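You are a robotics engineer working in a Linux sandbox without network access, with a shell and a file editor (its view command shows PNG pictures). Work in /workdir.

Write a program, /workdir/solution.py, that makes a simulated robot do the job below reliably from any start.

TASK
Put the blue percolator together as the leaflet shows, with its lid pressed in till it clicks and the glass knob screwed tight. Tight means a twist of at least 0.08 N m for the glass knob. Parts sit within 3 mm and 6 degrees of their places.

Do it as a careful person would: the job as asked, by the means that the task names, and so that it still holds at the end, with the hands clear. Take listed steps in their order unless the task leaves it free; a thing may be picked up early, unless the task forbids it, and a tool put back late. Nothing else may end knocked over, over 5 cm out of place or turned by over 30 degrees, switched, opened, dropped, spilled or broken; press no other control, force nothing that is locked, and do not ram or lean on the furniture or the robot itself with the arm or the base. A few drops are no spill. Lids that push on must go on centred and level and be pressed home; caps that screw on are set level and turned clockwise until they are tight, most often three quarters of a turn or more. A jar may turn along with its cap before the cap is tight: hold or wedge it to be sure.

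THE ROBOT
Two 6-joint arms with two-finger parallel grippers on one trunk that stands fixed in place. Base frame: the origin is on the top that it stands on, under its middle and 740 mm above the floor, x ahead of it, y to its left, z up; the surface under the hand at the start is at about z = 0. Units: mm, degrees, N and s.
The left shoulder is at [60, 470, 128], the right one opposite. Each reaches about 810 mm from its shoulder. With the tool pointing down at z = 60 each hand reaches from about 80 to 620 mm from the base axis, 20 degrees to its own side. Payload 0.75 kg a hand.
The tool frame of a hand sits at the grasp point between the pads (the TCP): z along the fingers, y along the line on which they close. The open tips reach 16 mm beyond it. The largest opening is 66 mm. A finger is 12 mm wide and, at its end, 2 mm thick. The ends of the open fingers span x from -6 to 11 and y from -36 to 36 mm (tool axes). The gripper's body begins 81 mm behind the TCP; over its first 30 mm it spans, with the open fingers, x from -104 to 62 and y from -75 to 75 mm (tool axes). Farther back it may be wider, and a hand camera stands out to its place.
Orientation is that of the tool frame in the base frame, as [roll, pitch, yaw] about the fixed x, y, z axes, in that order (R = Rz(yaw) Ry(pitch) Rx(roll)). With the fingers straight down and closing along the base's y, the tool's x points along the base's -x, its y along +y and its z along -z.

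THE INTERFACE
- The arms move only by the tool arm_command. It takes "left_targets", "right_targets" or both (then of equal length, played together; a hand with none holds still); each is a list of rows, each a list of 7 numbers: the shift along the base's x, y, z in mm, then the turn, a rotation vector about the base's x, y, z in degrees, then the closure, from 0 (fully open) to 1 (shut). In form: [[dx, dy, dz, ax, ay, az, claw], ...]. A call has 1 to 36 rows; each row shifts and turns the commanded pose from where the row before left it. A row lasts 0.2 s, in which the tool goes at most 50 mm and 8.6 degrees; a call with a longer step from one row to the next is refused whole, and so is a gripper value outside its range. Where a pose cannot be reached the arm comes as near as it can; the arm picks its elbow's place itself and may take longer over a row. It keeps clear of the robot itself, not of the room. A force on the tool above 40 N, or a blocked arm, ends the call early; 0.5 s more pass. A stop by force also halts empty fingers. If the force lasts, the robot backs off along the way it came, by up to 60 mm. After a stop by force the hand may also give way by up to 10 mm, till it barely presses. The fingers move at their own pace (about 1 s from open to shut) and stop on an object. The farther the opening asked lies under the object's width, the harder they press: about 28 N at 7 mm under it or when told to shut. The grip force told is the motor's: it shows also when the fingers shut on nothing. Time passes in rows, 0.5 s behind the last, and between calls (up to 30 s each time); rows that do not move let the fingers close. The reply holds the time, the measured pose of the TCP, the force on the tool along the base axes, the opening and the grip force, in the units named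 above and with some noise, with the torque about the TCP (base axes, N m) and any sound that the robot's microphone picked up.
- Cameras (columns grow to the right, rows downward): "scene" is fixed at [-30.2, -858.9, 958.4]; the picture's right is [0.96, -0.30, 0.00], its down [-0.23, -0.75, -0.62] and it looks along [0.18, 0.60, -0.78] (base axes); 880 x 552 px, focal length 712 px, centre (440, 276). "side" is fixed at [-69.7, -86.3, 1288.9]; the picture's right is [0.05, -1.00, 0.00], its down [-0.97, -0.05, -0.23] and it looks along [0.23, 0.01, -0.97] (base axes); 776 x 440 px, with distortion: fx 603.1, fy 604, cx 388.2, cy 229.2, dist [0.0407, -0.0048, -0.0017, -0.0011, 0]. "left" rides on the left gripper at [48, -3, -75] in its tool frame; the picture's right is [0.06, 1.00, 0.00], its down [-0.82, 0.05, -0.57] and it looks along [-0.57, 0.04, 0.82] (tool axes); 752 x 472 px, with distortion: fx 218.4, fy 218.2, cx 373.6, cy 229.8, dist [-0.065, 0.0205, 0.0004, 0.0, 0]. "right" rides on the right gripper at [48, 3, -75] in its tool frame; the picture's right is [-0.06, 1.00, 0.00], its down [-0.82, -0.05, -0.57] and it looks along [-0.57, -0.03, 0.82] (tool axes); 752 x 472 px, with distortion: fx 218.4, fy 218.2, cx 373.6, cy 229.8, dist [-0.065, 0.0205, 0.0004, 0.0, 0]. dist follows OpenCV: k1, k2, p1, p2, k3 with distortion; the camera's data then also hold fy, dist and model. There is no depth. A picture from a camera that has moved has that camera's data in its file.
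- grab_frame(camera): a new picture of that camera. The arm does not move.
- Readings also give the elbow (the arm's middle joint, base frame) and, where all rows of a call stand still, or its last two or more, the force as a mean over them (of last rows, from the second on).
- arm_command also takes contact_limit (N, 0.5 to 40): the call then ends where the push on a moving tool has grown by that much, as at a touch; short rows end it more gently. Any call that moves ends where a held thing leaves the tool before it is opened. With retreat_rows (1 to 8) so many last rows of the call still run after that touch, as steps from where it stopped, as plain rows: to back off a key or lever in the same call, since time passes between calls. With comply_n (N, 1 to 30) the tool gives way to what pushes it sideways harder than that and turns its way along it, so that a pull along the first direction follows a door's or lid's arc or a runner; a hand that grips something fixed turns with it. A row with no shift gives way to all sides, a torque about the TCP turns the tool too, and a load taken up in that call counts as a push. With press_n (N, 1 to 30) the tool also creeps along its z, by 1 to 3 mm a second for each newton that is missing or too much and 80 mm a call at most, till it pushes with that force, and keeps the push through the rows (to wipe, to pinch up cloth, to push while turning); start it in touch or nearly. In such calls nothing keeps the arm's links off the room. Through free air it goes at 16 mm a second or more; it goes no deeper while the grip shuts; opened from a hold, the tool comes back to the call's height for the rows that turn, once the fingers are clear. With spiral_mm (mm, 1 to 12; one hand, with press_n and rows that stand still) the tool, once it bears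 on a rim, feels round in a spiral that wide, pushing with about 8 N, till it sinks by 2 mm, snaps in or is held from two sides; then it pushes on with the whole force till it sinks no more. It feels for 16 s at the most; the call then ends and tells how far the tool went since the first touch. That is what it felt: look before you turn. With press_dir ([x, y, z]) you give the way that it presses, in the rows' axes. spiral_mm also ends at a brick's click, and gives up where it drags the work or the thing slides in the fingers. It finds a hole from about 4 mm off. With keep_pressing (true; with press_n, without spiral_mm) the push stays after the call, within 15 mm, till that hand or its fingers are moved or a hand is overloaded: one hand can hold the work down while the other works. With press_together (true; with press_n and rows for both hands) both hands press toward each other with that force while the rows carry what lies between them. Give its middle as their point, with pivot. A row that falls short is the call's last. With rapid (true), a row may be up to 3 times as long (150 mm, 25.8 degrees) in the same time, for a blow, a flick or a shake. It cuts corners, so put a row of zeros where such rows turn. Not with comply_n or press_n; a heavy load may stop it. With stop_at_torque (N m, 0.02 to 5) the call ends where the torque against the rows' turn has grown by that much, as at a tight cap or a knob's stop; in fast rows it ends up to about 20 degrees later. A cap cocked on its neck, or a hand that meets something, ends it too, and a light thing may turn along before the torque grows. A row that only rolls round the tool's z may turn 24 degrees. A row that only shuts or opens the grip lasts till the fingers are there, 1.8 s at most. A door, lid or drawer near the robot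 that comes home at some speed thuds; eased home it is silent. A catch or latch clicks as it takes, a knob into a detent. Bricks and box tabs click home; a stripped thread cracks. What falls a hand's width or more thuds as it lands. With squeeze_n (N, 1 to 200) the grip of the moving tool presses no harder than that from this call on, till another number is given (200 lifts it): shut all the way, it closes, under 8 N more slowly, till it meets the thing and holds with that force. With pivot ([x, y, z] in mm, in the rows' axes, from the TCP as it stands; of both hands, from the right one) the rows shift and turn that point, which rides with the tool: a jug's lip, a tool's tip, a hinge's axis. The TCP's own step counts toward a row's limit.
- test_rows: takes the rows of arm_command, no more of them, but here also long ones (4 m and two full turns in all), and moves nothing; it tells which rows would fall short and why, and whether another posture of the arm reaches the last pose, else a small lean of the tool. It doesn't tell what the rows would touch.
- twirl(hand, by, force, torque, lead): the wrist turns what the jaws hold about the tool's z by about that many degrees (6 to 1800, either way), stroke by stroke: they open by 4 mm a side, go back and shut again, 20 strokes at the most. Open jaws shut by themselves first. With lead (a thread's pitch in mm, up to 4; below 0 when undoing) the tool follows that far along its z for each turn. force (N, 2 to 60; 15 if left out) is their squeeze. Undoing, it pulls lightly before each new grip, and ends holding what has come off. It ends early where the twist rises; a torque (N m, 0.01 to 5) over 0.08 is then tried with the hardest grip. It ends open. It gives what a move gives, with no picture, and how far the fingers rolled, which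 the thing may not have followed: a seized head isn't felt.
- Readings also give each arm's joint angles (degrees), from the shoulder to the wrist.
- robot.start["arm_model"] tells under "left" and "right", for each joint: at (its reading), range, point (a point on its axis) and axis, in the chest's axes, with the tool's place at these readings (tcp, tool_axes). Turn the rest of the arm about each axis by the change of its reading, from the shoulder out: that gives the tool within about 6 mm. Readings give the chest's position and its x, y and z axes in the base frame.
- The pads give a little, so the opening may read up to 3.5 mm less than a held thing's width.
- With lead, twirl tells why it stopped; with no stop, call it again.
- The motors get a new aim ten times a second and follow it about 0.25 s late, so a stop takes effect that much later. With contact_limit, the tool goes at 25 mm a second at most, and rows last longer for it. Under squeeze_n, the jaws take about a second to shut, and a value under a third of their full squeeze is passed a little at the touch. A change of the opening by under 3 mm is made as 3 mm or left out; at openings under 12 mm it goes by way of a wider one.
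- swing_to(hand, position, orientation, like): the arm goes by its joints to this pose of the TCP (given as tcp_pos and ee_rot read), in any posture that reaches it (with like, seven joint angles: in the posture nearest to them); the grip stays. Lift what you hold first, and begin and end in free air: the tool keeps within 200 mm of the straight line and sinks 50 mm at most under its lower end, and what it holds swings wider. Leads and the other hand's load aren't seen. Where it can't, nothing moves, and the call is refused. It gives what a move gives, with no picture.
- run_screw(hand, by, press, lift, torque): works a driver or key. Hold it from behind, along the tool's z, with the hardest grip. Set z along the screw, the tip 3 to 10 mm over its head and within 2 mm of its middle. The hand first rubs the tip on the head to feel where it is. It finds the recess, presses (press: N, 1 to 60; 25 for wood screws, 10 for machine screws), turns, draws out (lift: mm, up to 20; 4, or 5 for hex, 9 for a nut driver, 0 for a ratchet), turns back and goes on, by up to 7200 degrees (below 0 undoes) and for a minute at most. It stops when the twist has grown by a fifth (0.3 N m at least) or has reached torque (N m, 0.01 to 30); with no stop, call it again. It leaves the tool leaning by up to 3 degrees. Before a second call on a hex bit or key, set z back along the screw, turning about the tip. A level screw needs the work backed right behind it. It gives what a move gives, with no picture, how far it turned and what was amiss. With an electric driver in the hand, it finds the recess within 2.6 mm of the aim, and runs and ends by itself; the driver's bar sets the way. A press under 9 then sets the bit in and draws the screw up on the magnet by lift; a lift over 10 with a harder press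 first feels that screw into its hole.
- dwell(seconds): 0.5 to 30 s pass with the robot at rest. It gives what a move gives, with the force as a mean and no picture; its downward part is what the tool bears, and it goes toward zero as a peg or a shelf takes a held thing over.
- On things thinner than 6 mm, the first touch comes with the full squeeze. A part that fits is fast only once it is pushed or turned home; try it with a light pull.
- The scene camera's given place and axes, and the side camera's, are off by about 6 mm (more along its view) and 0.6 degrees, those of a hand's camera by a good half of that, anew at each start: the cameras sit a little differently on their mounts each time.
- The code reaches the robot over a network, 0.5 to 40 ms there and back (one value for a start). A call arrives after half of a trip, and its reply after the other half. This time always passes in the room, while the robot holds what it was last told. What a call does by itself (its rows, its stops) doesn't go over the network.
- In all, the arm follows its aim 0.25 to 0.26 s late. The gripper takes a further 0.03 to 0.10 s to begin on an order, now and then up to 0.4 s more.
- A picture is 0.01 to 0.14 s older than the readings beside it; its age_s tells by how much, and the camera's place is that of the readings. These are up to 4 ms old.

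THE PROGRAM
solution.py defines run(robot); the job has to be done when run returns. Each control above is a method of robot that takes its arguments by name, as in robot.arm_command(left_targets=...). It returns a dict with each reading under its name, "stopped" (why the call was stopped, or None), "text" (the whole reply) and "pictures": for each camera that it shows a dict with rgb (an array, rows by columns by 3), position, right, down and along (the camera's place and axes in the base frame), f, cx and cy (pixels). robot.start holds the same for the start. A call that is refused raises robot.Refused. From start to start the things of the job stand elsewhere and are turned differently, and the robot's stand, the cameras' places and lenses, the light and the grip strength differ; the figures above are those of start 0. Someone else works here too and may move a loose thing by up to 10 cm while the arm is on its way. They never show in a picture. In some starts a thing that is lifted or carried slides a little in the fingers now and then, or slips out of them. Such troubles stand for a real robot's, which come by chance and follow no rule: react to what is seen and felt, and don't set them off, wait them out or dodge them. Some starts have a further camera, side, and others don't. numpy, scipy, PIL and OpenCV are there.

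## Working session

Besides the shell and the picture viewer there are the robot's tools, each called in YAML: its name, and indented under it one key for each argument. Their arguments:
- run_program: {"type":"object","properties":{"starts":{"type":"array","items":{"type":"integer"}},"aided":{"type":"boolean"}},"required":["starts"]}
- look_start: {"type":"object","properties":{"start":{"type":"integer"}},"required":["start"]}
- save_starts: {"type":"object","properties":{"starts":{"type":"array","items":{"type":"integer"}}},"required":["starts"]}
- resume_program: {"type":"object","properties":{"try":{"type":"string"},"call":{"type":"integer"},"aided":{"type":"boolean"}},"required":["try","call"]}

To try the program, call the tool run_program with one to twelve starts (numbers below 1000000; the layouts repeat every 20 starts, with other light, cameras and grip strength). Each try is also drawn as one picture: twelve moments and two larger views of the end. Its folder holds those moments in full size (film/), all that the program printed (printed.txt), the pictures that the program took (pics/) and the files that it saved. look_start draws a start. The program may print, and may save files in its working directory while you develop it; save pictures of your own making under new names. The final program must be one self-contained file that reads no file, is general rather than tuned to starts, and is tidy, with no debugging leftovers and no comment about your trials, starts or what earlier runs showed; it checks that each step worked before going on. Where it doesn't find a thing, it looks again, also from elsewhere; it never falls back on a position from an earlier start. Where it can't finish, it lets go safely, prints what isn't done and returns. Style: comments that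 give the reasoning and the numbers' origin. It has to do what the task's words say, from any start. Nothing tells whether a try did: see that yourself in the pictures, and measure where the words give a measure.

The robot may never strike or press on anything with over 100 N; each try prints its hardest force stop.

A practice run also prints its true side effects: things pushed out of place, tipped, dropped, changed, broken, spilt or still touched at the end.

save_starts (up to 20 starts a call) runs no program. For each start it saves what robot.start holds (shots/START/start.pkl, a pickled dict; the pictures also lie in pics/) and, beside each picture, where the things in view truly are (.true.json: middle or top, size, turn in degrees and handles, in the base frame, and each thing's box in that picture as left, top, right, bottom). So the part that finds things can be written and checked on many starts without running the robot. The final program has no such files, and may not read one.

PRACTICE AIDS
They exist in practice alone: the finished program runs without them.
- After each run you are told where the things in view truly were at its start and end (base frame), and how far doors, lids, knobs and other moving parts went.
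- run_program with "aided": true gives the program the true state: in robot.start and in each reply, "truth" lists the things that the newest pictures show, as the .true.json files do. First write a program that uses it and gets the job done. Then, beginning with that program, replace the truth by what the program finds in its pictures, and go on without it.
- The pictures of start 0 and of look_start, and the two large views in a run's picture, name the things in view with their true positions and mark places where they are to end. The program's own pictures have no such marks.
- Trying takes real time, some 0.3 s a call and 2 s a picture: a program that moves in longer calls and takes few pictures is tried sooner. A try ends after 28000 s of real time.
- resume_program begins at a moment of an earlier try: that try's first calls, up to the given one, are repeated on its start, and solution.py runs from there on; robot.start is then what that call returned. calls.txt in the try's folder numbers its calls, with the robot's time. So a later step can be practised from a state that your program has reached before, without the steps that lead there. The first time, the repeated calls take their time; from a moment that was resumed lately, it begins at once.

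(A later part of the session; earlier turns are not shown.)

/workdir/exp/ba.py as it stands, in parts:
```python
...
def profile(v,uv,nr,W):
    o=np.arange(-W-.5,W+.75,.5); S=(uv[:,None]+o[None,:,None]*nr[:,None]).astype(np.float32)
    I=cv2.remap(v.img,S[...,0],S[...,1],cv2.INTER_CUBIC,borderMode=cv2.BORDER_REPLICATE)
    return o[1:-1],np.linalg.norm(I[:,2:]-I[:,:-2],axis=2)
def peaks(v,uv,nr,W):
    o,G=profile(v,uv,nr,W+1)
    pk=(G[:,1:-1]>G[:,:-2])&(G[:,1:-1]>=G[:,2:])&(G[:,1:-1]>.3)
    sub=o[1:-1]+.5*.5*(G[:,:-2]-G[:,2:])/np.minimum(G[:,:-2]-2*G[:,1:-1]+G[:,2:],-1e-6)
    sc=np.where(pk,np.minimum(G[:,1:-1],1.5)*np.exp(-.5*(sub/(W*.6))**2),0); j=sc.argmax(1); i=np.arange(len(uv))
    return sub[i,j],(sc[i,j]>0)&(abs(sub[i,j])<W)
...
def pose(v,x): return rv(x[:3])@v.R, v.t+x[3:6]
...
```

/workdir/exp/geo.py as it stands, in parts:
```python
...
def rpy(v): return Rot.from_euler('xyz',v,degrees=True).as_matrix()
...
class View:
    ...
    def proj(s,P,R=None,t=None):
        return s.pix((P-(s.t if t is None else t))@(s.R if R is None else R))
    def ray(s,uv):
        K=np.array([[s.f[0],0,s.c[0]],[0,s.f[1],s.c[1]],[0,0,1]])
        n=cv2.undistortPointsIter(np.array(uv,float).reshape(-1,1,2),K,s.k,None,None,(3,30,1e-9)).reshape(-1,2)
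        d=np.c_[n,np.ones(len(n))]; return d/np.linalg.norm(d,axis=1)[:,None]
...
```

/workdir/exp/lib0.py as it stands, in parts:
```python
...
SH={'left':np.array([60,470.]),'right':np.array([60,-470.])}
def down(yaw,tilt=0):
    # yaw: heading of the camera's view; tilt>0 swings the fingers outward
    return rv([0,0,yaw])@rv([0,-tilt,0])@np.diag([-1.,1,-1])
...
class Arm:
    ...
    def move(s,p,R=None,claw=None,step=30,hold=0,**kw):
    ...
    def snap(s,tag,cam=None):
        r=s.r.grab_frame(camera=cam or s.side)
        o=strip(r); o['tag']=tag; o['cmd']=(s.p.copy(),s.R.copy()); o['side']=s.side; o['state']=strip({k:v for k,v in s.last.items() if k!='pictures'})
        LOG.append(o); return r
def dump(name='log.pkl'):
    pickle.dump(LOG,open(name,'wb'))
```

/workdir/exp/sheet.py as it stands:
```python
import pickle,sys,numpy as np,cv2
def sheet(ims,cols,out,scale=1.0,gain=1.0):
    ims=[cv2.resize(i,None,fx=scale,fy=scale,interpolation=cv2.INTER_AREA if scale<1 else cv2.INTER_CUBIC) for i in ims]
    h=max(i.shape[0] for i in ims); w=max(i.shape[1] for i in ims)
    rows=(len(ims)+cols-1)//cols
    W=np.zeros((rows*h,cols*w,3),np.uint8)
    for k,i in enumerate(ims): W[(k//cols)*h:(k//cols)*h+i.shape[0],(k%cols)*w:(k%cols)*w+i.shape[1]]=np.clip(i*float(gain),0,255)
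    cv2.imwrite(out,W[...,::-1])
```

```bash
cd /workdir; python3 -c "
import sys; sys.path.insert(0,'exp')
from sheet import *
L=pickle.load(open('runs/005_start9/log.pkl','rb'))
im=[list(l['pictures'].values())[0]['rgb'] for l in L]
g=lambda a:(a/255.)**.55*300
sheet([g(im[i])[150:440,180:570] for i in [0,3,5,6]],2,'tmp/a.png',2)
sheet([g(im[i])[:300,150:600] for i in [16,18,20]]+[g(im[22])[::2,::2]],2,'tmp/b.png',1.6)
import json
for s in (0,20,13,133):
    st=pickle.load(open(f'shots/{s}/start.pkl','rb')); print(s,st['pictures']['scene']['position'],st['left_tcp_pos'],[t['centre'] for t in json.load(open(f'shots/{s}/pics/000_side.true.json'))['things']])
"
```

```text
0 [ -30.2 -858.9  958.4] [396.6, 469.6, 296.1] [[270.0, -100.0, 68.0], [85.0, -50.0, 68.0], [4.0, 141.0, 23.0], [118.0, 247.0, 9.0], [179.0, -320.0, 14.0], [232.0, -505.0, 15.0], [453.0, -439.0, 133.0]]
20 [ -661.6 -1981.5  1342.7] [300.3, 469.8, 316.9] [[270.0, -100.0, 68.0], [85.0, -50.0, 68.0], [4.0, 141.0, 23.0], [118.0, 247.0, 9.0], [179.0, -320.0, 14.0], [232.0, -505.0, 15.0], [453.0, -439.0, 133.0]]
13 [-186.   610.4  966. ] [300.8, 470.4, 324.9] [[57.0, -263.0, 68.0], [239.0, -82.0, 68.0], [145.0, -62.0, 23.0], [178.0, 45.0, 9.0], [328.0, -304.0, 14.0], [302.0, -593.0, 15.0], [509.0, -462.0, 133.0]]
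133 [-433.5 -468.4 1001.8] [396.0, 470.5, 256.1] [[57.0, -263.0, 68.0], [239.0, -82.0, 68.0], [145.0, -62.0, 23.0], [178.0, 45.0, 9.0], [328.0, -304.0, 14.0], [302.0, -593.0, 15.0], [509.0, -462.0, 133.0]]
```

View /workdir/tmp/a.png

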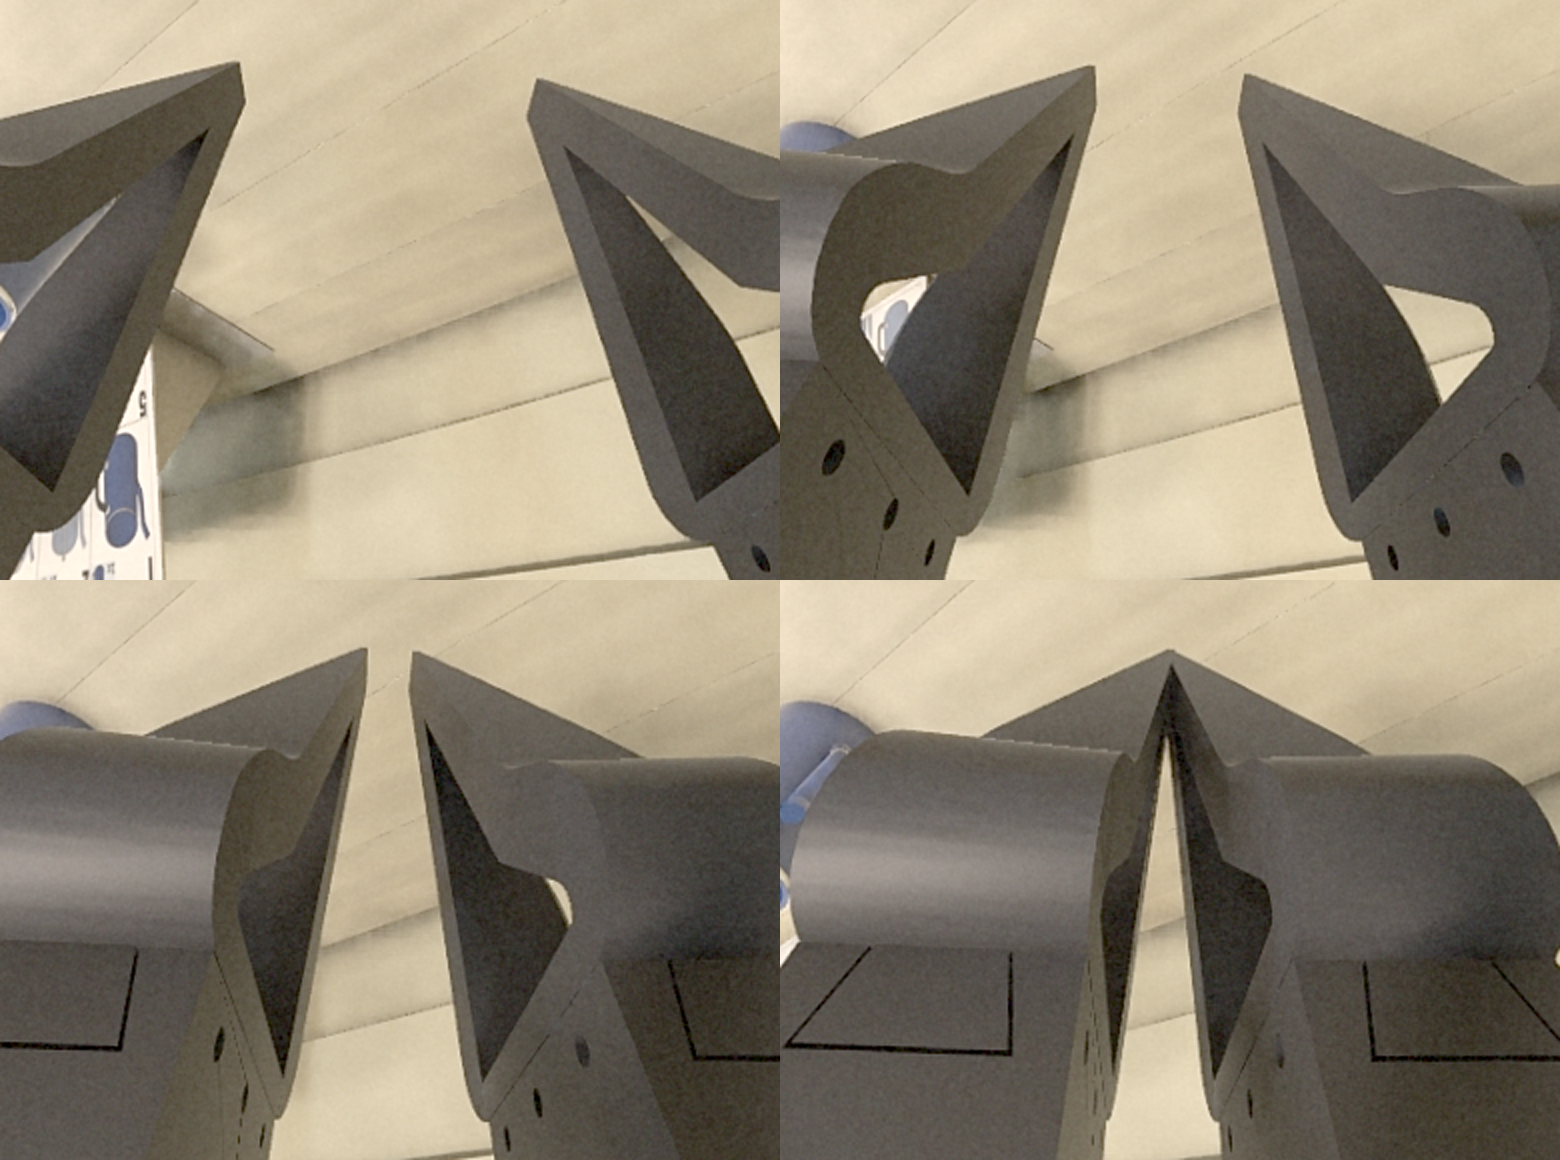

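View /workdir/tmp/b.png

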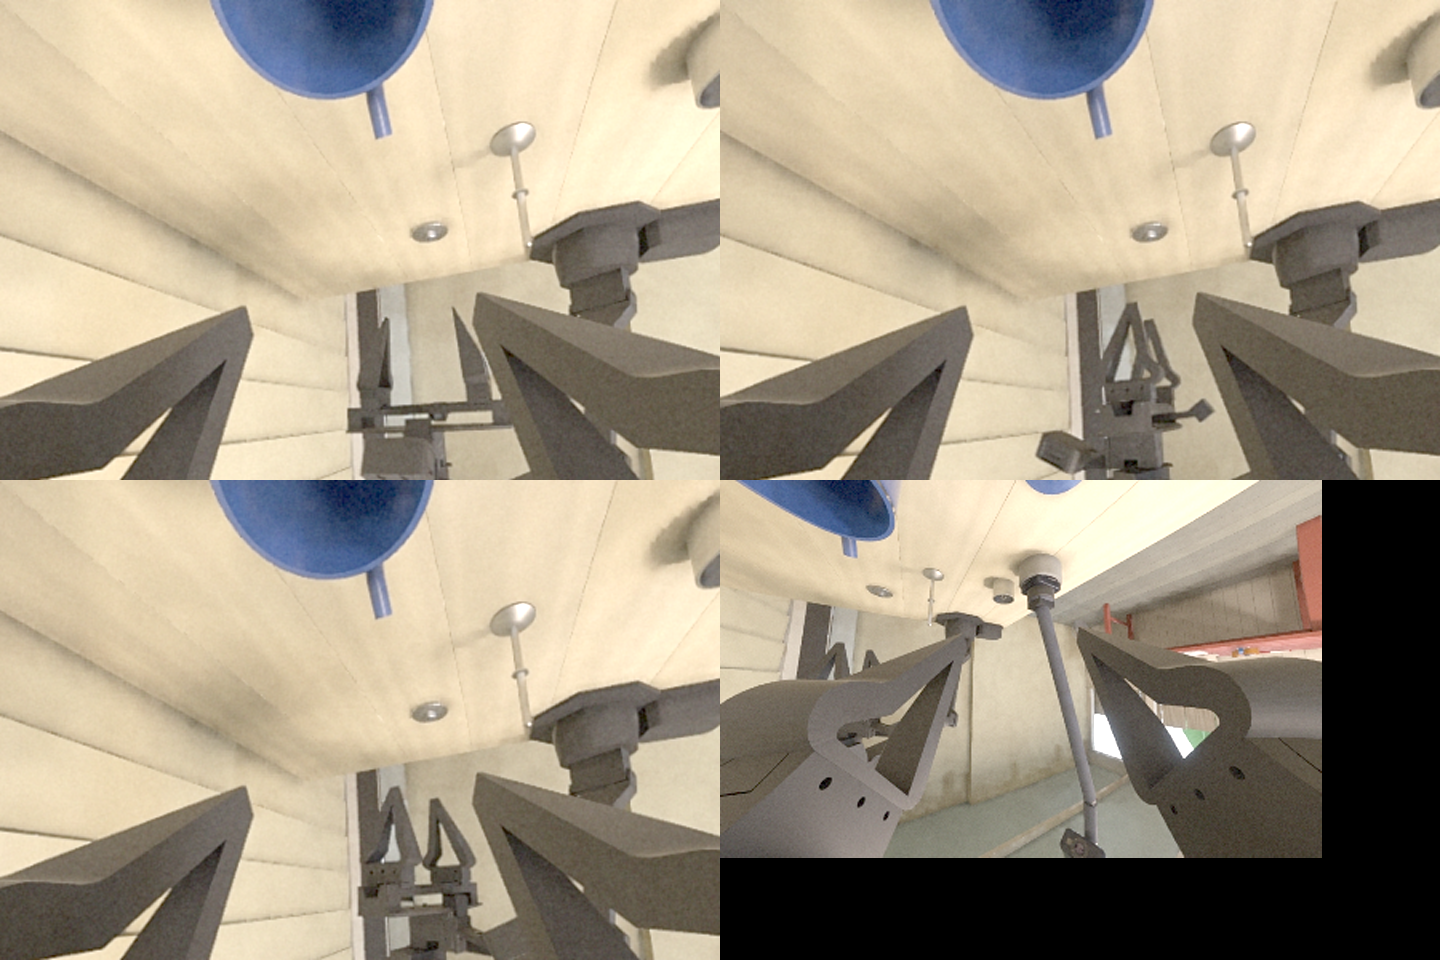

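```bash
cd /workdir; cat > exp/fing.py <<'EOF'
import sys,os; sys.path.insert(0,'exp')
from ba import *
np.set_printoptions(precision=2,suppress=True,linewidth=200)
obsv=[]
def add(pic,st,sd,key):
    v=View(pic); Rt=rpy(st[sd+'_ee_rot']); v.t=Rt.T@(v.t-st[sd+'_tcp_pos']); v.R=Rt.T@v.R
    obsv.append((v,st[sd+'_finger_gap']/2,key))
L=pickle.load(open('runs/005_start9/log.pkl','rb'))
for l in L[:16]:
    if l['state'][l['side']+'_finger_gap']>5: add(l['pictures'][l['side']],l['state'],l['side'],('9',l['side']))
print(obsv[0][0].t,obsv[0][0].R.T.ravel(),obsv[-1][0].t)
v=obsv[0][0]
def tri(uvs):
    A=np.zeros((3,3));b=np.zeros(3)
    for g,uv in uvs:
        d=v.R@v.ray([uv])[0]; o=v.t-[0,g,0]; M=np.eye(3)-np.outer(d,d); A+=M; b+=M@o
    return np.linalg.solve(A,b)
P=lambda x,y,k:((x-780*(k%2))/2+180-.25,(y-580*(k//2))/2+150-.25)
for n,pp in dict(A=[(538,79),(1245,74),(412,651),(1170,649)],B=[(527,118),(1238,113),(409,690)],C=[(655,500),(1328,508),(473,1095)],Cend=[(690,540),(1352,540),(486,1121)],roll=[(1452,187),(540,757)],bottomin=[(697,501),(1351,503),(482,1083)]).items():
    ks=range(len(pp)) if n!='roll' else [1,2]
    print(n,tri([([33,16.55,5.05,0][k],P(*p,k)) for k,p in zip(ks,pp)]))
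EOF
python3 exp/fing.py
cat > exp/mast.py <<'EOF'
import sys; sys.path.insert(0,'exp')
from geo import *; from sheet import sheet
out=[]
for s in (4,6,8,10):
    st=pickle.load(open(f'shots/{s}/start.pkl','rb')); v=View(st['pictures']['scene']); im=v.rgb.copy()
    a=np.linspace(0,7,40)
    for c,r in [((0,0,0),50),((0,0,45),50),((0,0,100),35),((-55,0,300),18),((-120,0,550),18),((60,470,0),105),((60,-470,0),105),((60,470,75),58),((60,-470,75),58),((60,-470,130),50),((60,470,130),50)]:
        cv2.polylines(im,[np.round(v.proj(np.c_[r*np.cos(a),r*np.sin(a),0*a]+c)*16).astype(np.int32)],False,(255,0,0),1,cv2.LINE_AA,4)
    out.append(im)
sheet(out,2,'tmp/a.png',1,1.3)
EOF
python3 exp/mast.py
```

```text
[ 48.21  -2.83 -74.35] [ 0.06  1.   -0.   -0.82  0.05 -0.57 -0.57  0.03  0.82] [ 49.01   3.23 -74.42]
A [ 9.96 -0.12 14.52]
B [-0.17 -0.02 15.03]
C [-27.     8.77 -53.42]
Cend [-23.37   9.4  -58.05]
roll [ 27.39   5.83 -46.27]
bottomin [-15.55   7.57 -56.06]
```

View /workdir/tmp/a.png

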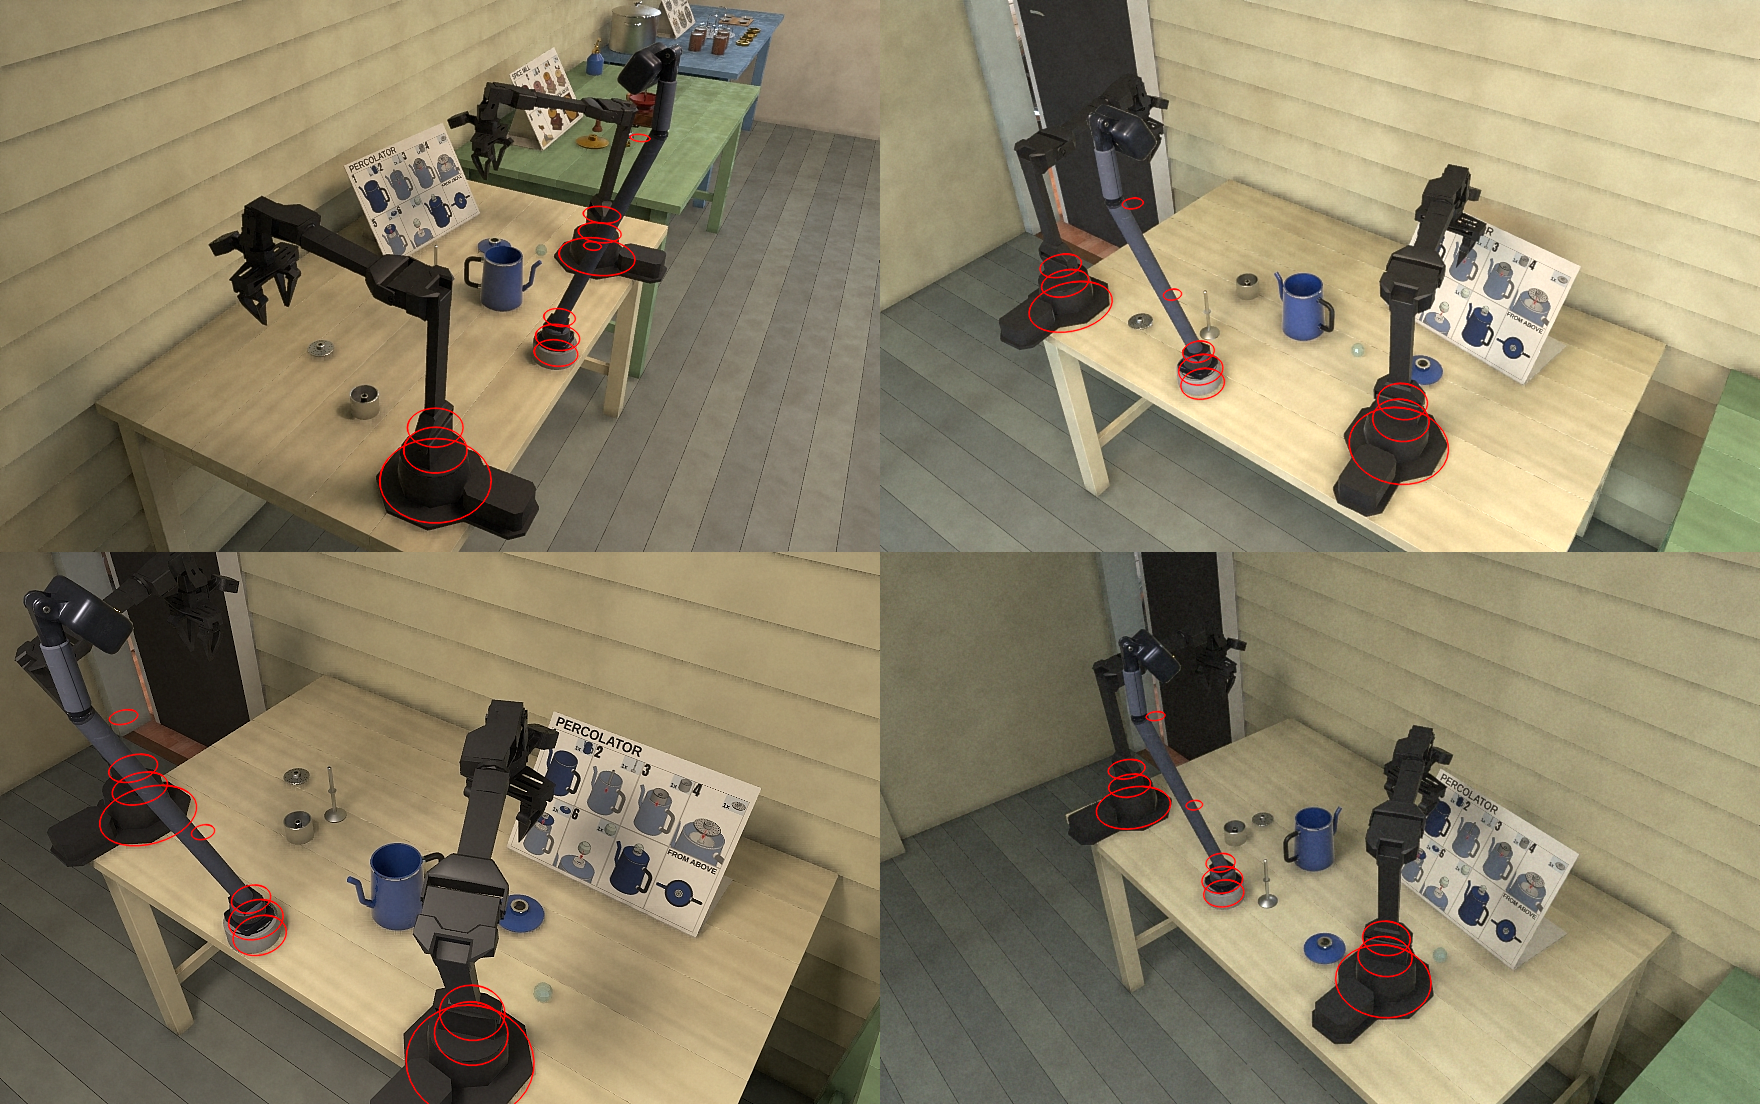

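```bash
cd /workdir; cat >> exp/fing.py <<'EOF'
for s in sorted(map(int,os.listdir('shots'))):
    st=pickle.load(open(f'shots/{s}/start.pkl','rb'))
    for sd in('left','right'): add(st['pictures'][sd],st,sd,(str(s),sd))
keys=sorted({o[2] for o in obsv})
for sd in ('left','right'):
    t=np.array([o[0].t for o in obsv if o[2][1]==sd]); print(sd,t.mean(0),t.std(0))
G=np.array([[10.5,0,15.5],[0,0,15.5],[-27,8.8,-53],[10.5,1.2,15.5],[24,19,-33]])
segs=[(0,1,.2,.8,5),(1,2,.05,.9,24),(3,4,.05,.6,16)]
def fp(G,g):
    P=[];T=[]
    for sg in (1,-1):
        for a,b,u0,u1,n in segs:
            u=np.linspace(u0,u1,n)[:,None]; P.append((G[a]+(G[b]-G[a])*u+[0,g,0])*[1,sg,1]); T.append(np.tile((G[b]-G[a])*[1,sg,1],(n,1)))
    return np.vstack(P),np.vstack(T)
X={k:np.zeros(6) for k in keys}; rng=np.random.default_rng(0)
def F(v,g,x,G):
    R,t=pose(v,x); P,T=fp(G,g); uv=v.proj(P,R,t); d=v.proj(P+.001*T,R,t)-uv; return uv,np.c_[-d[:,1],d[:,0]]/np.linalg.norm(d,axis=1)[:,None]
def coarse():
  for k in keys:
    v,g,_=[o for o in obsv if o[2]==k][0]; x=np.zeros(6)
    for sig in (3,1.5,.7):
        uv,nr=F(v,g,x,G); o,Gr=profile(v,uv,nr,40); Gr=cv2.GaussianBlur(np.minimum(Gr,2.5),(0,0),sigmaX=2*sig,sigmaY=.01)
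        J=np.array([((F(v,g,x+.1*np.eye(6)[j],G)[0]-uv)*nr).sum(1)/.1 for j in (3,4,5)]); dx=rng.normal(size=(2000,3))*sig
        x[3:]+=dx[Gr[np.arange(len(uv)),np.clip(np.round((dx@J+40)*2).astype(int),0,Gr.shape[1]-1)].sum(1).argmax()]
    X[k]=x
for rep in range(2):
  coarse()
  for W in (8,5,3,2):
    ob=[]
    for v,g,k in obsv:
        uv,nr=F(v,g,X[k],G); off,ok=peaks(v,uv,nr,W); ob.append((uv+off[:,None]*nr,nr,ok))
    def res(Xs,G): return np.concatenate([((F(v,g,Xs[k],G)[0]-q)*nr).sum(1)*ok for (v,g,k),(q,nr,ok) in zip(obsv,ob)])
    own=np.concatenate([[keys.index(o[2])]*90 for o in obsv]); r=res(X,G); J=np.zeros((len(r),6*len(keys)+15))
    for j in range(6): J[np.arange(len(r)),own*6+j]=(res({k:x+.01*np.eye(6)[j] for k,x in X.items()},G)-r)/.01
    for j in range(15): J[:,-15+j]=(res(X,G+.01*np.eye(15)[j].reshape(5,3))-r)/.01
    pr=np.r_[np.tile([.25]*3+[2.5]*3,len(keys)),[5,.01,5,5,.01,5,5,5,.01,5,5,.01,5,5,.01]]
    z=np.r_[np.concatenate([X[k] for k in keys]),np.zeros(15)]; w=1/(1+(r/(W/6))**2)/.3**2
    dz=-np.linalg.solve(J.T@(J*w[:,None])+np.diag(1/pr**2),J.T@(w*r)+z/pr**2)
    for i,k in enumerate(keys): X[k]=X[k]+dz[6*i:6*i+6]
    G=G+dz[-15:].reshape(5,3); print(W,np.median(abs(r)))
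print(G); A=np.array(list(X.values())); print(A.mean(0),A.std(0),abs(A).max(0)); print({k:X[k] for k in keys if k[0] in('8','9','2','7','16')})
out=[]
for v,g,k in [obsv[0],obsv[5],obsv[20],obsv[31]]:
    im=cv2.resize(((v.rgb/255)**.55*255).astype(np.uint8),None,fx=2,fy=2)
    for q in F(v,g,X[k],G)[0]: cv2.circle(im,tuple(np.round((q*2+.5)*16).astype(int)),20,(255,0,0),-1,cv2.LINE_AA,4)
    out.append(im[320:840,380:1120])
sheet(out,2,'tmp/a.png')
EOF
python3 exp/fing.py
```

```text
[ 48.21  -2.83 -74.35] [ 0.06  1.   -0.   -0.82  0.05 -0.57 -0.57  0.03  0.82] [ 49.01   3.23 -74.42]
A [ 9.96 -0.12 14.52]
B [-0.17 -0.02 15.03]
C [-27.     8.77 -53.42]
Cend [-23.37   9.4  -58.05]
roll [ 27.39   5.83 -46.27]
bottomin [-15.55   7.57 -56.06]
left [ 48.17  -3.08 -74.43] [0.17 0.19 0.15]
right [ 48.91   3.15 -74.13] [0.38 0.15 0.48]
8 0.6461154296994168
5 0.18866743147373993
3 0.09531755000353731
2 0.08273251354695912
8 0.24756459891796884
5 0.08943321928381395
3 0.08375726640225842
2 0.08229504153131131
[[  6.42   0.01  16.58]
 [ -0.78  -0.07  16.46]
 [-26.11   6.95 -53.  ]
 [  9.07   2.5   15.5 ]
 [ 18.86  23.2  -33.  ]]
[-0.08  0.   -0.01  0.    0.29 -0.  ] [0.24 0.2  0.24 3.02 2.1  3.59] [0.61 0.47 0.65 8.58 6.13 8.54]
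{('16', 'left'): array([-0.19, -0.16, -0.45, -2.88,  0.67, -1.45]), ('16', 'right'): array([ 0.15,  0.18,  0.04,  1.29,  1.53, -2.54]), ('2', 'left'): array([-0.17,  0.18,  0.1 , -1.61, -0.95, -0.05]), ('2', 'right'): array([ 0.2 ,  0.06,  0.06,  2.61, -2.17, -4.36]), ('7', 'left'): array([-0.57, -0.04, -0.05,  0.12,  1.09,  1.31]), ('7', 'right'): array([ 0.07,  0.43,  0.03, -0.66,  2.33,  2.87]), ('8', 'left'): array([-0.22,  0.01,  0.16,  2.98, -0.44,  0.22]), ('8', 'right'): array([-0.1 ,  0.06,  0.33, -0.94,  0.61, -7.67]), ('9', 'left'): array([-0.61,  0.19, -0.15, -0.73, -0.84,  0.73]), ('9', 'right'): array([-0.04, -0.29,  0.12,  1.04, -1.11, -1.23])}
```

View /workdir/tmp/a.png

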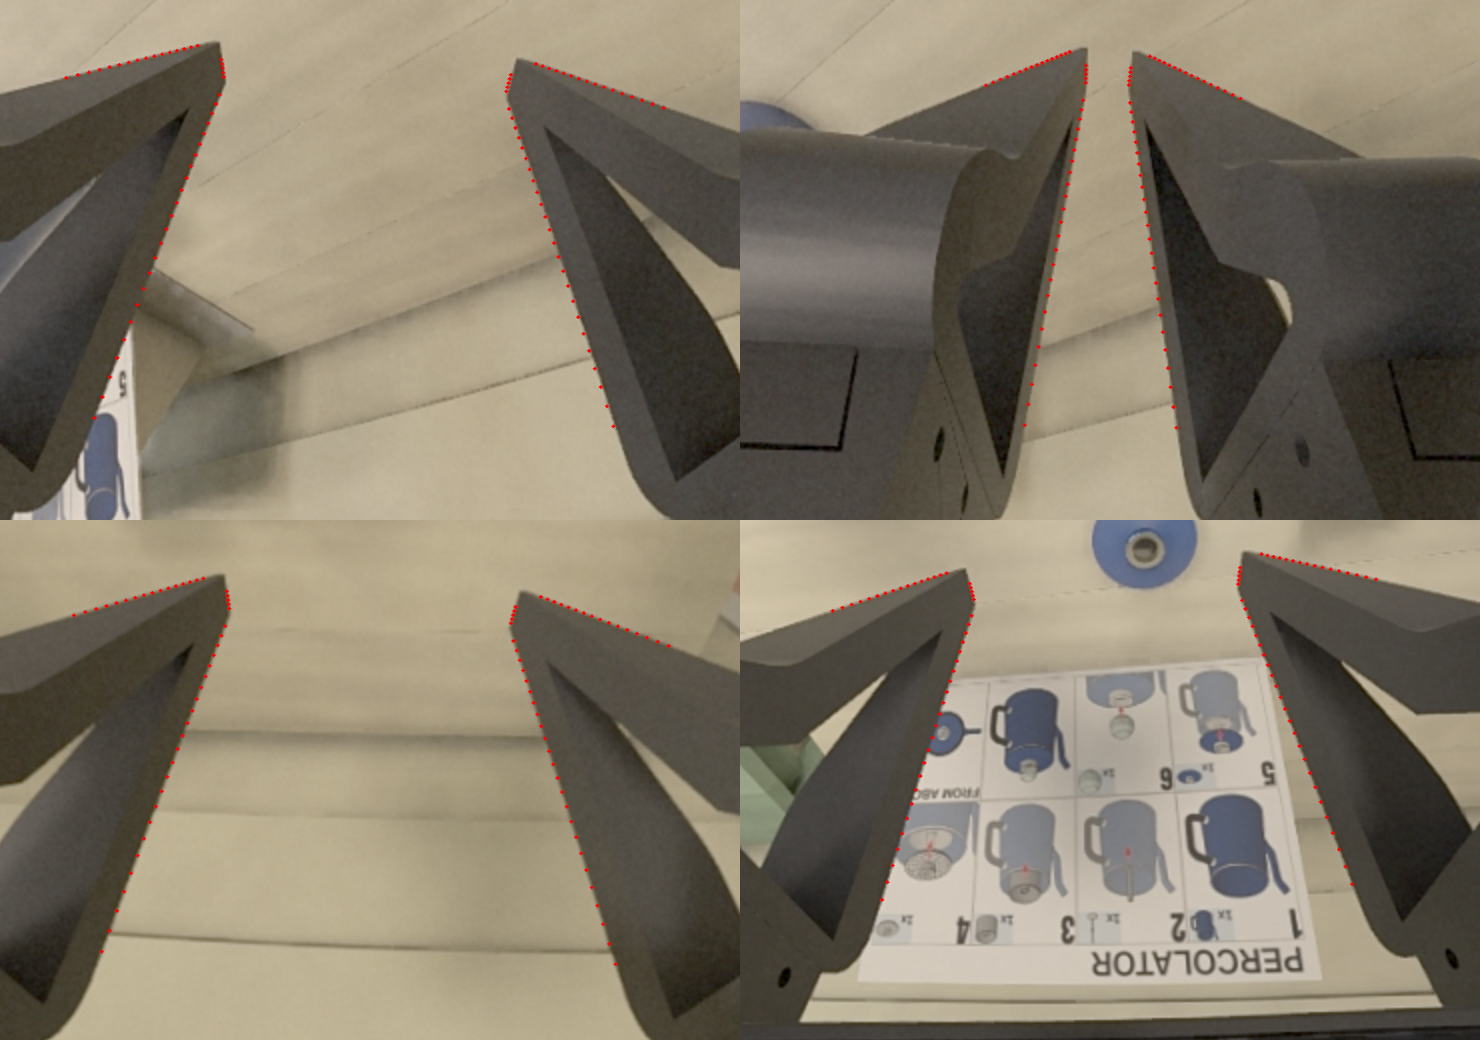

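```bash
cd /workdir
python3 -c "
import sys; sys.path.insert(0,'exp')
from geo import *; from kin import *; import json
np.set_printoptions(precision=2,suppress=True,linewidth=200)
for run in ['004_start8','004_start2']:
  L=pickle.load(open(f'runs/{run}/log.pkl','rb')); A=[]
  for l in L:
    sd=l['side']; st=l['state']; v=View(l['pictures'][sd]); Rt=rpy(st[sd+'_ee_rot']); A.append(np.r_[Rt.T@(v.t-st[sd+'_tcp_pos']),Rot.from_matrix(Rt.T@v.R).as_rotvec(degrees=True)])
  A=np.array(A); print(A.mean(0),A.std(0),A[:12].std(0)); print(A[10:16])
for s in range(20):
    T=json.load(open(f'shots/{s}/pics/000_side.true.json'))['things']
    print(s,' '.join('%s %3d/%3d'%(t['name'].split()[-1][:4],*[np.linalg.norm(np.array(t['centre'][:2])-SH[k][:2]) for k in('left','right')]) for t in T[:6]))
"

```

```text
[ 49.09   3.16 -73.97 -26.8  -28.47  90.13] [0.14 0.13 0.14 0.05 0.06 0.04] [0.07 0.12 0.14 0.02 0.03 0.03]
[[ 49.14   3.14 -73.74 -26.79 -28.44  90.15]
 [ 49.1    2.93 -74.01 -26.76 -28.4   90.16]
 [ 49.01   3.17 -74.05 -26.83 -28.41  90.12]
 [ 48.73   3.1  -74.12 -26.75 -28.42  90.13]
 [ 49.03   2.97 -74.1  -26.85 -28.37  90.12]
 [ 49.08   3.17 -73.77 -26.75 -28.49  90.18]]
[ 48.16  -3.09 -74.4  -28.15 -26.43  83.58] [0.14 0.18 0.18 0.03 0.04 0.02] [0.16 0.16 0.12 0.02 0.03 0.02]
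[[ 48.09  -3.12 -74.32 -28.14 -26.4   83.6 ]
 [ 48.11  -3.19 -74.3  -28.16 -26.36  83.57]
 [ 48.27  -3.31 -74.26 -28.12 -26.4   83.61]
 [ 48.06  -3.3  -74.7  -28.12 -26.35  83.58]
 [ 48.23  -3.1  -74.59 -28.11 -26.5   83.57]
 [ 48.2   -3.25 -74.52 -28.14 -26.4   83.55]]
0 pot 607/425 stem 520/420 bask 333/613 plat 230/719 lid 798/191 knob 990/175
1 pot 478/512 stem 413/660 bask 330/619 plat 466/754 lid 610/330 knob 965/132
2 pot 437/573 stem 267/929 bask 173/786 plat 349/775 lid 766/247 knob 924/266
3 pot 338/693 stem 499/456 bask 291/650 plat 262/735 lid 626/368 knob 585/355
4 pot 645/343 stem 670/469 bask 251/858 plat 492/822 lid 908/281 knob 907/146
5 pot 711/291 stem 544/443 bask 287/660 plat 505/764 lid 1172/354 knob 946/266
6 pot 623/419 stem 400/554 bask 466/615 plat 219/722 lid 931/226 knob 772/279
7 pot 567/438 stem 411/636 bask 304/754 plat 248/886 lid 722/334 knob 913/367
8 pot 659/342 stem 435/664 bask 373/640 plat 354/832 lid 877/322 knob 983/176
9 pot 651/427 stem 343/650 bask 360/580 plat 310/844 lid 656/294 knob 1050/282
10 pot 563/456 stem 562/378 bask 334/633 plat 377/671 lid 777/164 knob 995/147
11 pot 609/359 stem 417/557 bask 265/675 plat 208/814 lid 804/225 knob 789/158
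12 pot 599/359 stem 447/519 bask 375/605 plat 227/717 lid 765/176 knob 865/300
13 pot 733/207 stem 580/427 bask 538/416 plat 441/528 lid 819/315 knob 1090/271
14 pot 647/312 stem 618/513 bask 495/584 plat 419/732 lid 910/208 knob 1049/179
15 pot 722/289 stem 559/497 bask 271/898 plat 455/572 lid 945/252 knob 884/132
16 pot 658/399 stem 390/641 bask 470/509 plat 364/759 lid 818/295 knob 912/161
17 pot 517/489 stem 433/781 bask 280/811 plat 371/713 lid 719/328 knob 989/208
18 pot 673/359 stem 617/323 bask 410/673 plat 512/532 lid 1050/188 knob 823/150
19 pot 571/443 stem 186/754 bask 360/593 plat 347/670 lid 874/331 knob 807/134
```

```bash
cd /workdir
cat > exp/e4.py <<'EOF'
def run(robot):
    L,R=Arm(robot,'left'),Arm(robot,'right')
    for a in (L,R): a.move([*a.p[:2],a.p[2]+40]) if a.p[2]<300 else None
    for a in (L,R): a.move([300,SH[a.side][1],330],down(0))
    for a,poses in ((L,[((330,330,320),0,15),((260,300,330),0,-10),((150,200,330),-30,-20),((260,120,320),-60,0)]),(R,[((280,-560,330),0,-10),((280,-380,330),0,15),((180,-260,330),30,-20),((270,-140,320),60,0)])):
        for p,yaw,tilt in poses:
            e=a.move(p,down(yaw,tilt),step=45,hold=1); a.snap('survey')
            if abs(e[0]).max()>8: print(p,e,a.last['text'])
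        a.move([300,SH[a.side][1],330],down(0),step=45)
    a.snap('scene','scene')
    dump()
EOF
cat exp/lib0.py exp/e4.py > solution.py
```

```text
(no output)
```

run_program:
  starts: [0,1,2,3,4,5,6,7,8,9]
  aided: true

```text
start 0: the program ran to its end; ended at 21 s after 22 calls; force stops 0; side effects: none; picture: runs/007_start0/film.png
truly, at the start (base frame, mm): percolator pot middle [270.0, -100.0, 68.0], turned 17.0 degrees; pump stem middle [85.0, -50.0, 68.0], turned 91.0 degrees; percolator basket middle [4.0, 141.0, 23.0], turned -179.0 degrees; spreader plate middle [118.0, 247.0, 9.0], turned -97.0 degrees; percolator lid middle [179.0, -320.0, 14.0], turned 18.0 degrees; glass knob middle [232.0, -505.0, 15.0], turned 30.0 degrees; leaflet middle [453.0, -439.0, 133.0], turned -71.0 degrees
truly, at the end (base frame, mm): percolator pot middle [270.0, -100.0, 68.0], turned 17.0 degrees; pump stem middle [85.0, -50.0, 68.0], turned 91.0 degrees; percolator basket middle [4.0, 141.0, 23.0], turned -179.0 degrees; spreader plate middle [118.0, 247.0, 9.0], turned -97.0 degrees; percolator lid middle [179.0, -320.0, 14.0], turned 18.0 degrees; glass knob middle [232.0, -505.0, 15.0], turned 30.0 degrees; leaflet middle [453.0, -439.0, 133.0], turned -71.0 degrees

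start 1: the program ran to its end; ended at 25 s after 23 calls; force stops 0; side effects: none; picture: runs/007_start1/film.png
truly, at the start (base frame, mm): percolator pot middle [218.0, 18.0, 68.0], turned -13.0 degrees; pump stem middle [310.0, 141.0, 68.0], turned 179.0 degrees; percolator basket middle [-4.0, 146.0, 23.0], turned 174.0 degrees; spreader plate middle [431.0, 187.0, 9.0], turned 47.0 degrees; percolator lid middle [47.0, -140.0, 14.0], turned -171.0 degrees; glass knob middle [191.0, -487.0, 15.0], turned 156.0 degrees; leaflet middle [398.0, -383.0, 133.0], turned -91.0 degrees
truly, at the end (base frame, mm): percolator pot middle [218.0, 18.0, 68.0], turned -13.0 degrees; pump stem middle [310.0, 141.0, 68.0], turned 179.0 degrees; percolator basket middle [-4.0, 146.0, 23.0], turned 174.0 degrees; spreader plate middle [431.0, 187.0, 9.0], turned 47.0 degrees; percolator lid middle [47.0, -140.0, 14.0], turned -171.0 degrees; glass knob middle [191.0, -487.0, 15.0], turned 156.0 degrees; leaflet middle [398.0, -383.0, 133.0], turned -91.0 degrees

start 2: the program ran to its end; ended at 24 s after 23 calls; force stops 0; side effects: none; picture: runs/007_start2/film.png
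truly, at the start (base frame, mm): percolator pot middle [243.0, 73.0, 68.0], turned -130.0 degrees; pump stem middle [323.0, 421.0, 68.0], turned -153.0 degrees; percolator basket middle [135.0, 313.0, 23.0], turned -32.0 degrees; spreader plate middle [335.0, 255.0, 9.0], turned -148.0 degrees; percolator lid middle [218.0, -280.0, 14.0], turned -125.0 degrees; glass knob middle [321.0, -417.0, 15.0], turned 124.0 degrees; leaflet middle [490.0, -453.0, 133.0], turned -93.0 degrees
truly, at the end (base frame, mm): percolator pot middle [243.0, 73.0, 68.0], turned -130.0 degrees; pump stem middle [323.0, 421.0, 68.0], turned -153.0 degrees; percolator basket middle [135.0, 313.0, 23.0], turned -32.0 degrees; spreader plate middle [335.0, 255.0, 9.0], turned -148.0 degrees; percolator lid middle [218.0, -280.0, 14.0], turned -125.0 degrees; glass knob middle [321.0, -417.0, 15.0], turned 124.0 degrees; leaflet middle [490.0, -453.0, 133.0], turned -93.0 degrees

start 3: the program ran to its end; ended at 19 s after 21 calls; force stops 0; side effects: none; picture: runs/007_start3/film.png
truly, at the start (base frame, mm): percolator pot middle [257.0, 195.0, 68.0], turned 82.0 degrees; pump stem middle [147.0, -22.0, 68.0], turned -53.0 degrees; percolator basket middle [33.0, 180.0, 23.0], turned 169.0 degrees; spreader plate middle [-84.0, 251.0, 9.0], turned -83.0 degrees; percolator lid middle [217.0, -137.0, 14.0], turned 98.0 degrees; glass knob middle [86.0, -115.0, 15.0], turned 124.0 degrees; leaflet middle [469.0, -252.0, 133.0], turned -80.0 degrees
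truly, at the end (base frame, mm): percolator pot middle [257.0, 195.0, 68.0], turned 82.0 degrees; pump stem middle [147.0, -22.0, 68.0], turned -53.0 degrees; percolator basket middle [33.0, 180.0, 23.0], turned 169.0 degrees; spreader plate middle [-84.0, 251.0, 9.0], turned -83.0 degrees; percolator lid middle [217.0, -137.0, 14.0], turned 98.0 degrees; glass knob middle [86.0, -115.0, 15.0], turned 124.0 degrees; leaflet middle [469.0, -252.0, 133.0], turned -80.0 degrees

start 4: the program ran to its end; ended at 22 s after 23 calls; force stops 0; side effects: none; picture: runs/007_start4/film.png
truly, at the start (base frame, mm): percolator pot middle [205.0, -159.0, 68.0], turned 16.0 degrees; pump stem middle [375.0, -122.0, 68.0], turned 6.0 degrees; percolator basket middle [285.0, 358.0, 23.0], turned -92.0 degrees; spreader plate middle [491.0, 231.0, 9.0], turned -21.0 degrees; percolator lid middle [332.0, -397.0, 14.0], turned 104.0 degrees; glass knob middle [200.0, -427.0, 15.0], turned 48.0 degrees; leaflet middle [596.0, -386.0, 133.0], turned -101.0 degrees
truly, at the end (base frame, mm): percolator pot middle [205.0, -159.0, 68.0], turned 16.0 degrees; pump stem middle [375.0, -122.0, 68.0], turned 6.0 degrees; percolator basket middle [285.0, 358.0, 23.0], turned -92.0 degrees; spreader plate middle [491.0, 231.0, 9.0], turned -21.0 degrees; percolator lid middle [332.0, -397.0, 14.0], turned 104.0 degrees; glass knob middle [200.0, -427.0, 15.0], turned 48.0 degrees; leaflet middle [596.0, -386.0, 133.0], turned -101.0 degrees

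start 5: the program ran to its end; ended at 22 s after 23 calls; force stops 0; side effects: none; picture: runs/007_start5/film.png
truly, at the start (base frame, mm): percolator pot middle [217.0, -224.0, 68.0], turned -23.0 degrees; pump stem middle [210.0, -53.0, 68.0], turned 167.0 degrees; percolator basket middle [117.0, 188.0, 23.0], turned -128.0 degrees; spreader plate middle [470.0, 175.0, 9.0], turned -34.0 degrees; percolator lid middle [357.0, -664.0, 14.0], turned -23.0 degrees; glass knob middle [325.0, -439.0, 15.0], turned -7.0 degrees; leaflet middle [614.0, -342.0, 133.0], turned -101.0 degrees
truly, at the end (base frame, mm): percolator pot middle [217.0, -224.0, 68.0], turned -23.0 degrees; pump stem middle [210.0, -53.0, 68.0], turned 167.0 degrees; percolator basket middle [117.0, 188.0, 23.0], turned -128.0 degrees; spreader plate middle [470.0, 175.0, 9.0], turned -34.0 degrees; percolator lid middle [357.0, -664.0, 14.0], turned -23.0 degrees; glass knob middle [325.0, -439.0, 15.0], turned -7.0 degrees; leaflet middle [614.0, -342.0, 133.0], turned -101.0 degrees

start 6: the program ran to its end; ended at 22 s after 23 calls; force stops 0; side effects: none; picture: runs/007_start6/film.png
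truly, at the start (base frame, mm): percolator pot middle [281.0, -113.0, 68.0], turned -101.0 degrees; pump stem middle [144.0, 78.0, 68.0], turned 38.0 degrees; percolator basket middle [325.0, 86.0, 23.0], turned -67.0 degrees; spreader plate middle [88.0, 252.0, 9.0], turned -134.0 degrees; percolator lid middle [284.0, -434.0, 14.0], turned 124.0 degrees; glass knob middle [261.0, -276.0, 15.0], turned 177.0 degrees; leaflet middle [505.0, -477.0, 133.0], turned -105.0 degrees
truly, at the end (base frame, mm): percolator pot middle [281.0, -113.0, 68.0], turned -101.0 degrees; pump stem middle [144.0, 78.0, 68.0], turned 38.0 degrees; percolator basket middle [325.0, 86.0, 23.0], turned -67.0 degrees; spreader plate middle [88.0, 252.0, 9.0], turned -134.0 degrees; percolator lid middle [284.0, -434.0, 14.0], turned 124.0 degrees; glass knob middle [261.0, -276.0, 15.0], turned 177.0 degrees; leaflet middle [505.0, -477.0, 133.0], turned -105.0 degrees

start 7: the program ran to its end; ended at 25 s after 23 calls; force stops 0; side effects: none; picture: runs/007_start7/film.png
truly, at the start (base frame, mm): percolator pot middle [237.0, -69.0, 68.0], turned 171.0 degrees; pump stem middle [285.0, 125.0, 68.0], turned -57.0 degrees; percolator basket middle [274.0, 253.0, 23.0], turned 164.0 degrees; spreader plate middle [294.0, 385.0, 9.0], turned -90.0 degrees; percolator lid middle [280.0, -218.0, 14.0], turned 105.0 degrees; glass knob middle [414.0, -372.0, 15.0], turned 98.0 degrees; leaflet middle [684.0, -300.0, 133.0], turned -81.0 degrees
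truly, at the end (base frame, mm): percolator pot middle [237.0, -69.0, 68.0], turned 171.0 degrees; pump stem middle [285.0, 125.0, 68.0], turned -57.0 degrees; percolator basket middle [274.0, 253.0, 23.0], turned 164.0 degrees; spreader plate middle [294.0, 385.0, 9.0], turned -90.0 degrees; percolator lid middle [280.0, -218.0, 14.0], turned 105.0 degrees; glass knob middle [414.0, -372.0, 15.0], turned 98.0 degrees

start 8: the program ran to its end; ended at 19 s after 21 calls; force stops 0; side effects: none; picture: runs/007_start8/film.png
truly, at the start (base frame, mm): percolator pot middle [223.0, -169.0, 68.0], turned -24.0 degrees; pump stem middle [337.0, 134.0, 68.0], turned 83.0 degrees; percolator basket middle [242.0, 144.0, 23.0], turned -80.0 degrees; spreader plate middle [372.0, 302.0, 9.0], turned 55.0 degrees; percolator lid middle [361.0, -354.0, 14.0], turned 100.0 degrees; glass knob middle [234.0, -498.0, 15.0], turned 166.0 degrees; leaflet middle [608.0, -425.0, 133.0], turned -86.0 degrees
truly, at the end (base frame, mm): percolator pot middle [223.0, -169.0, 68.0], turned -24.0 degrees; pump stem middle [337.0, 134.0, 68.0], turned 83.0 degrees; percolator basket middle [242.0, 144.0, 23.0], turned -80.0 degrees; spreader plate middle [372.0, 302.0, 9.0], turned 55.0 degrees; percolator lid middle [361.0, -354.0, 14.0], turned 100.0 degrees; glass knob middle [234.0, -498.0, 15.0], turned 166.0 degrees; leaflet middle [608.0, -425.0, 133.0], turned -86.0 degrees

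start 9: the program ran to its end; ended at 22 s after 23 calls; force stops 0; side effects: none; picture: runs/007_start9/film.png
truly, at the start (base frame, mm): percolator pot middle [317.0, -129.0, 68.0], turned -90.0 degrees; pump stem middle [212.0, 162.0, 68.0], turned -179.0 degrees; percolator basket middle [39.0, 110.0, 23.0], turned 40.0 degrees; spreader plate middle [336.0, 328.0, 9.0], turned -34.0 degrees; percolator lid middle [126.0, -183.0, 14.0], turned 138.0 degrees; glass knob middle [333.0, -544.0, 15.0], turned -39.0 degrees; leaflet middle [562.0, -371.0, 133.0], turned -86.0 degrees
truly, at the end (base frame, mm): percolator pot middle [317.0, -129.0, 68.0], turned -90.0 degrees; pump stem middle [212.0, 162.0, 68.0], turned -179.0 degrees; percolator basket middle [39.0, 110.0, 23.0], turned 40.0 degrees; spreader plate middle [336.0, 328.0, 9.0], turned -34.0 degrees; percolator lid middle [126.0, -183.0, 14.0], turned 138.0 degrees; glass knob middle [333.0, -544.0, 15.0], turned -39.0 degrees; leaflet middle [562.0, -371.0, 133.0], turned -86.0 degrees
```

```bash
cd /workdir
cat runs/007_start*/printed.txt | head; cat > exp/lf.py <<'EOF'
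import sys; sys.path.insert(0,'exp')
from geo import *; from sheet import sheet; from kin import Rz
out=[]
for s,ks in ((3,[1,2,4,6]),(6,[1,5,7,8])):
    L=pickle.load(open(f'runs/007_start{s}/log.pkl','rb')); t=[t for l in L for t in l['truth'] if t['name']=='leaflet'][0]
    for k in ks:
        v=View(list(L[k]['pictures'].values())[0]); im=v.rgb.copy()
        Q=np.array([[-210,-96,0],[210,-96,0],[210,39,265],[-210,39,265],[-210,-96,0]],float)
        P=np.vstack([np.linspace(a,b,20) for a,b in zip(Q,Q[1:])])@Rz(t['yaw']).T+[*t['centre'][:2],0]
        ok=((P-v.t)@v.R)[:,2]>20
        for q in v.proj(P[ok]): cv2.circle(im,tuple(np.round(q).astype(int)),2,(255,0,0),-1)
        out.append(im[:400,:752] if k<8 else im[100:500,128:])
sheet(out,2,'tmp/a.png',.9,1.2)
EOF
python3 exp/lf.py
```

```text
(no output)
```

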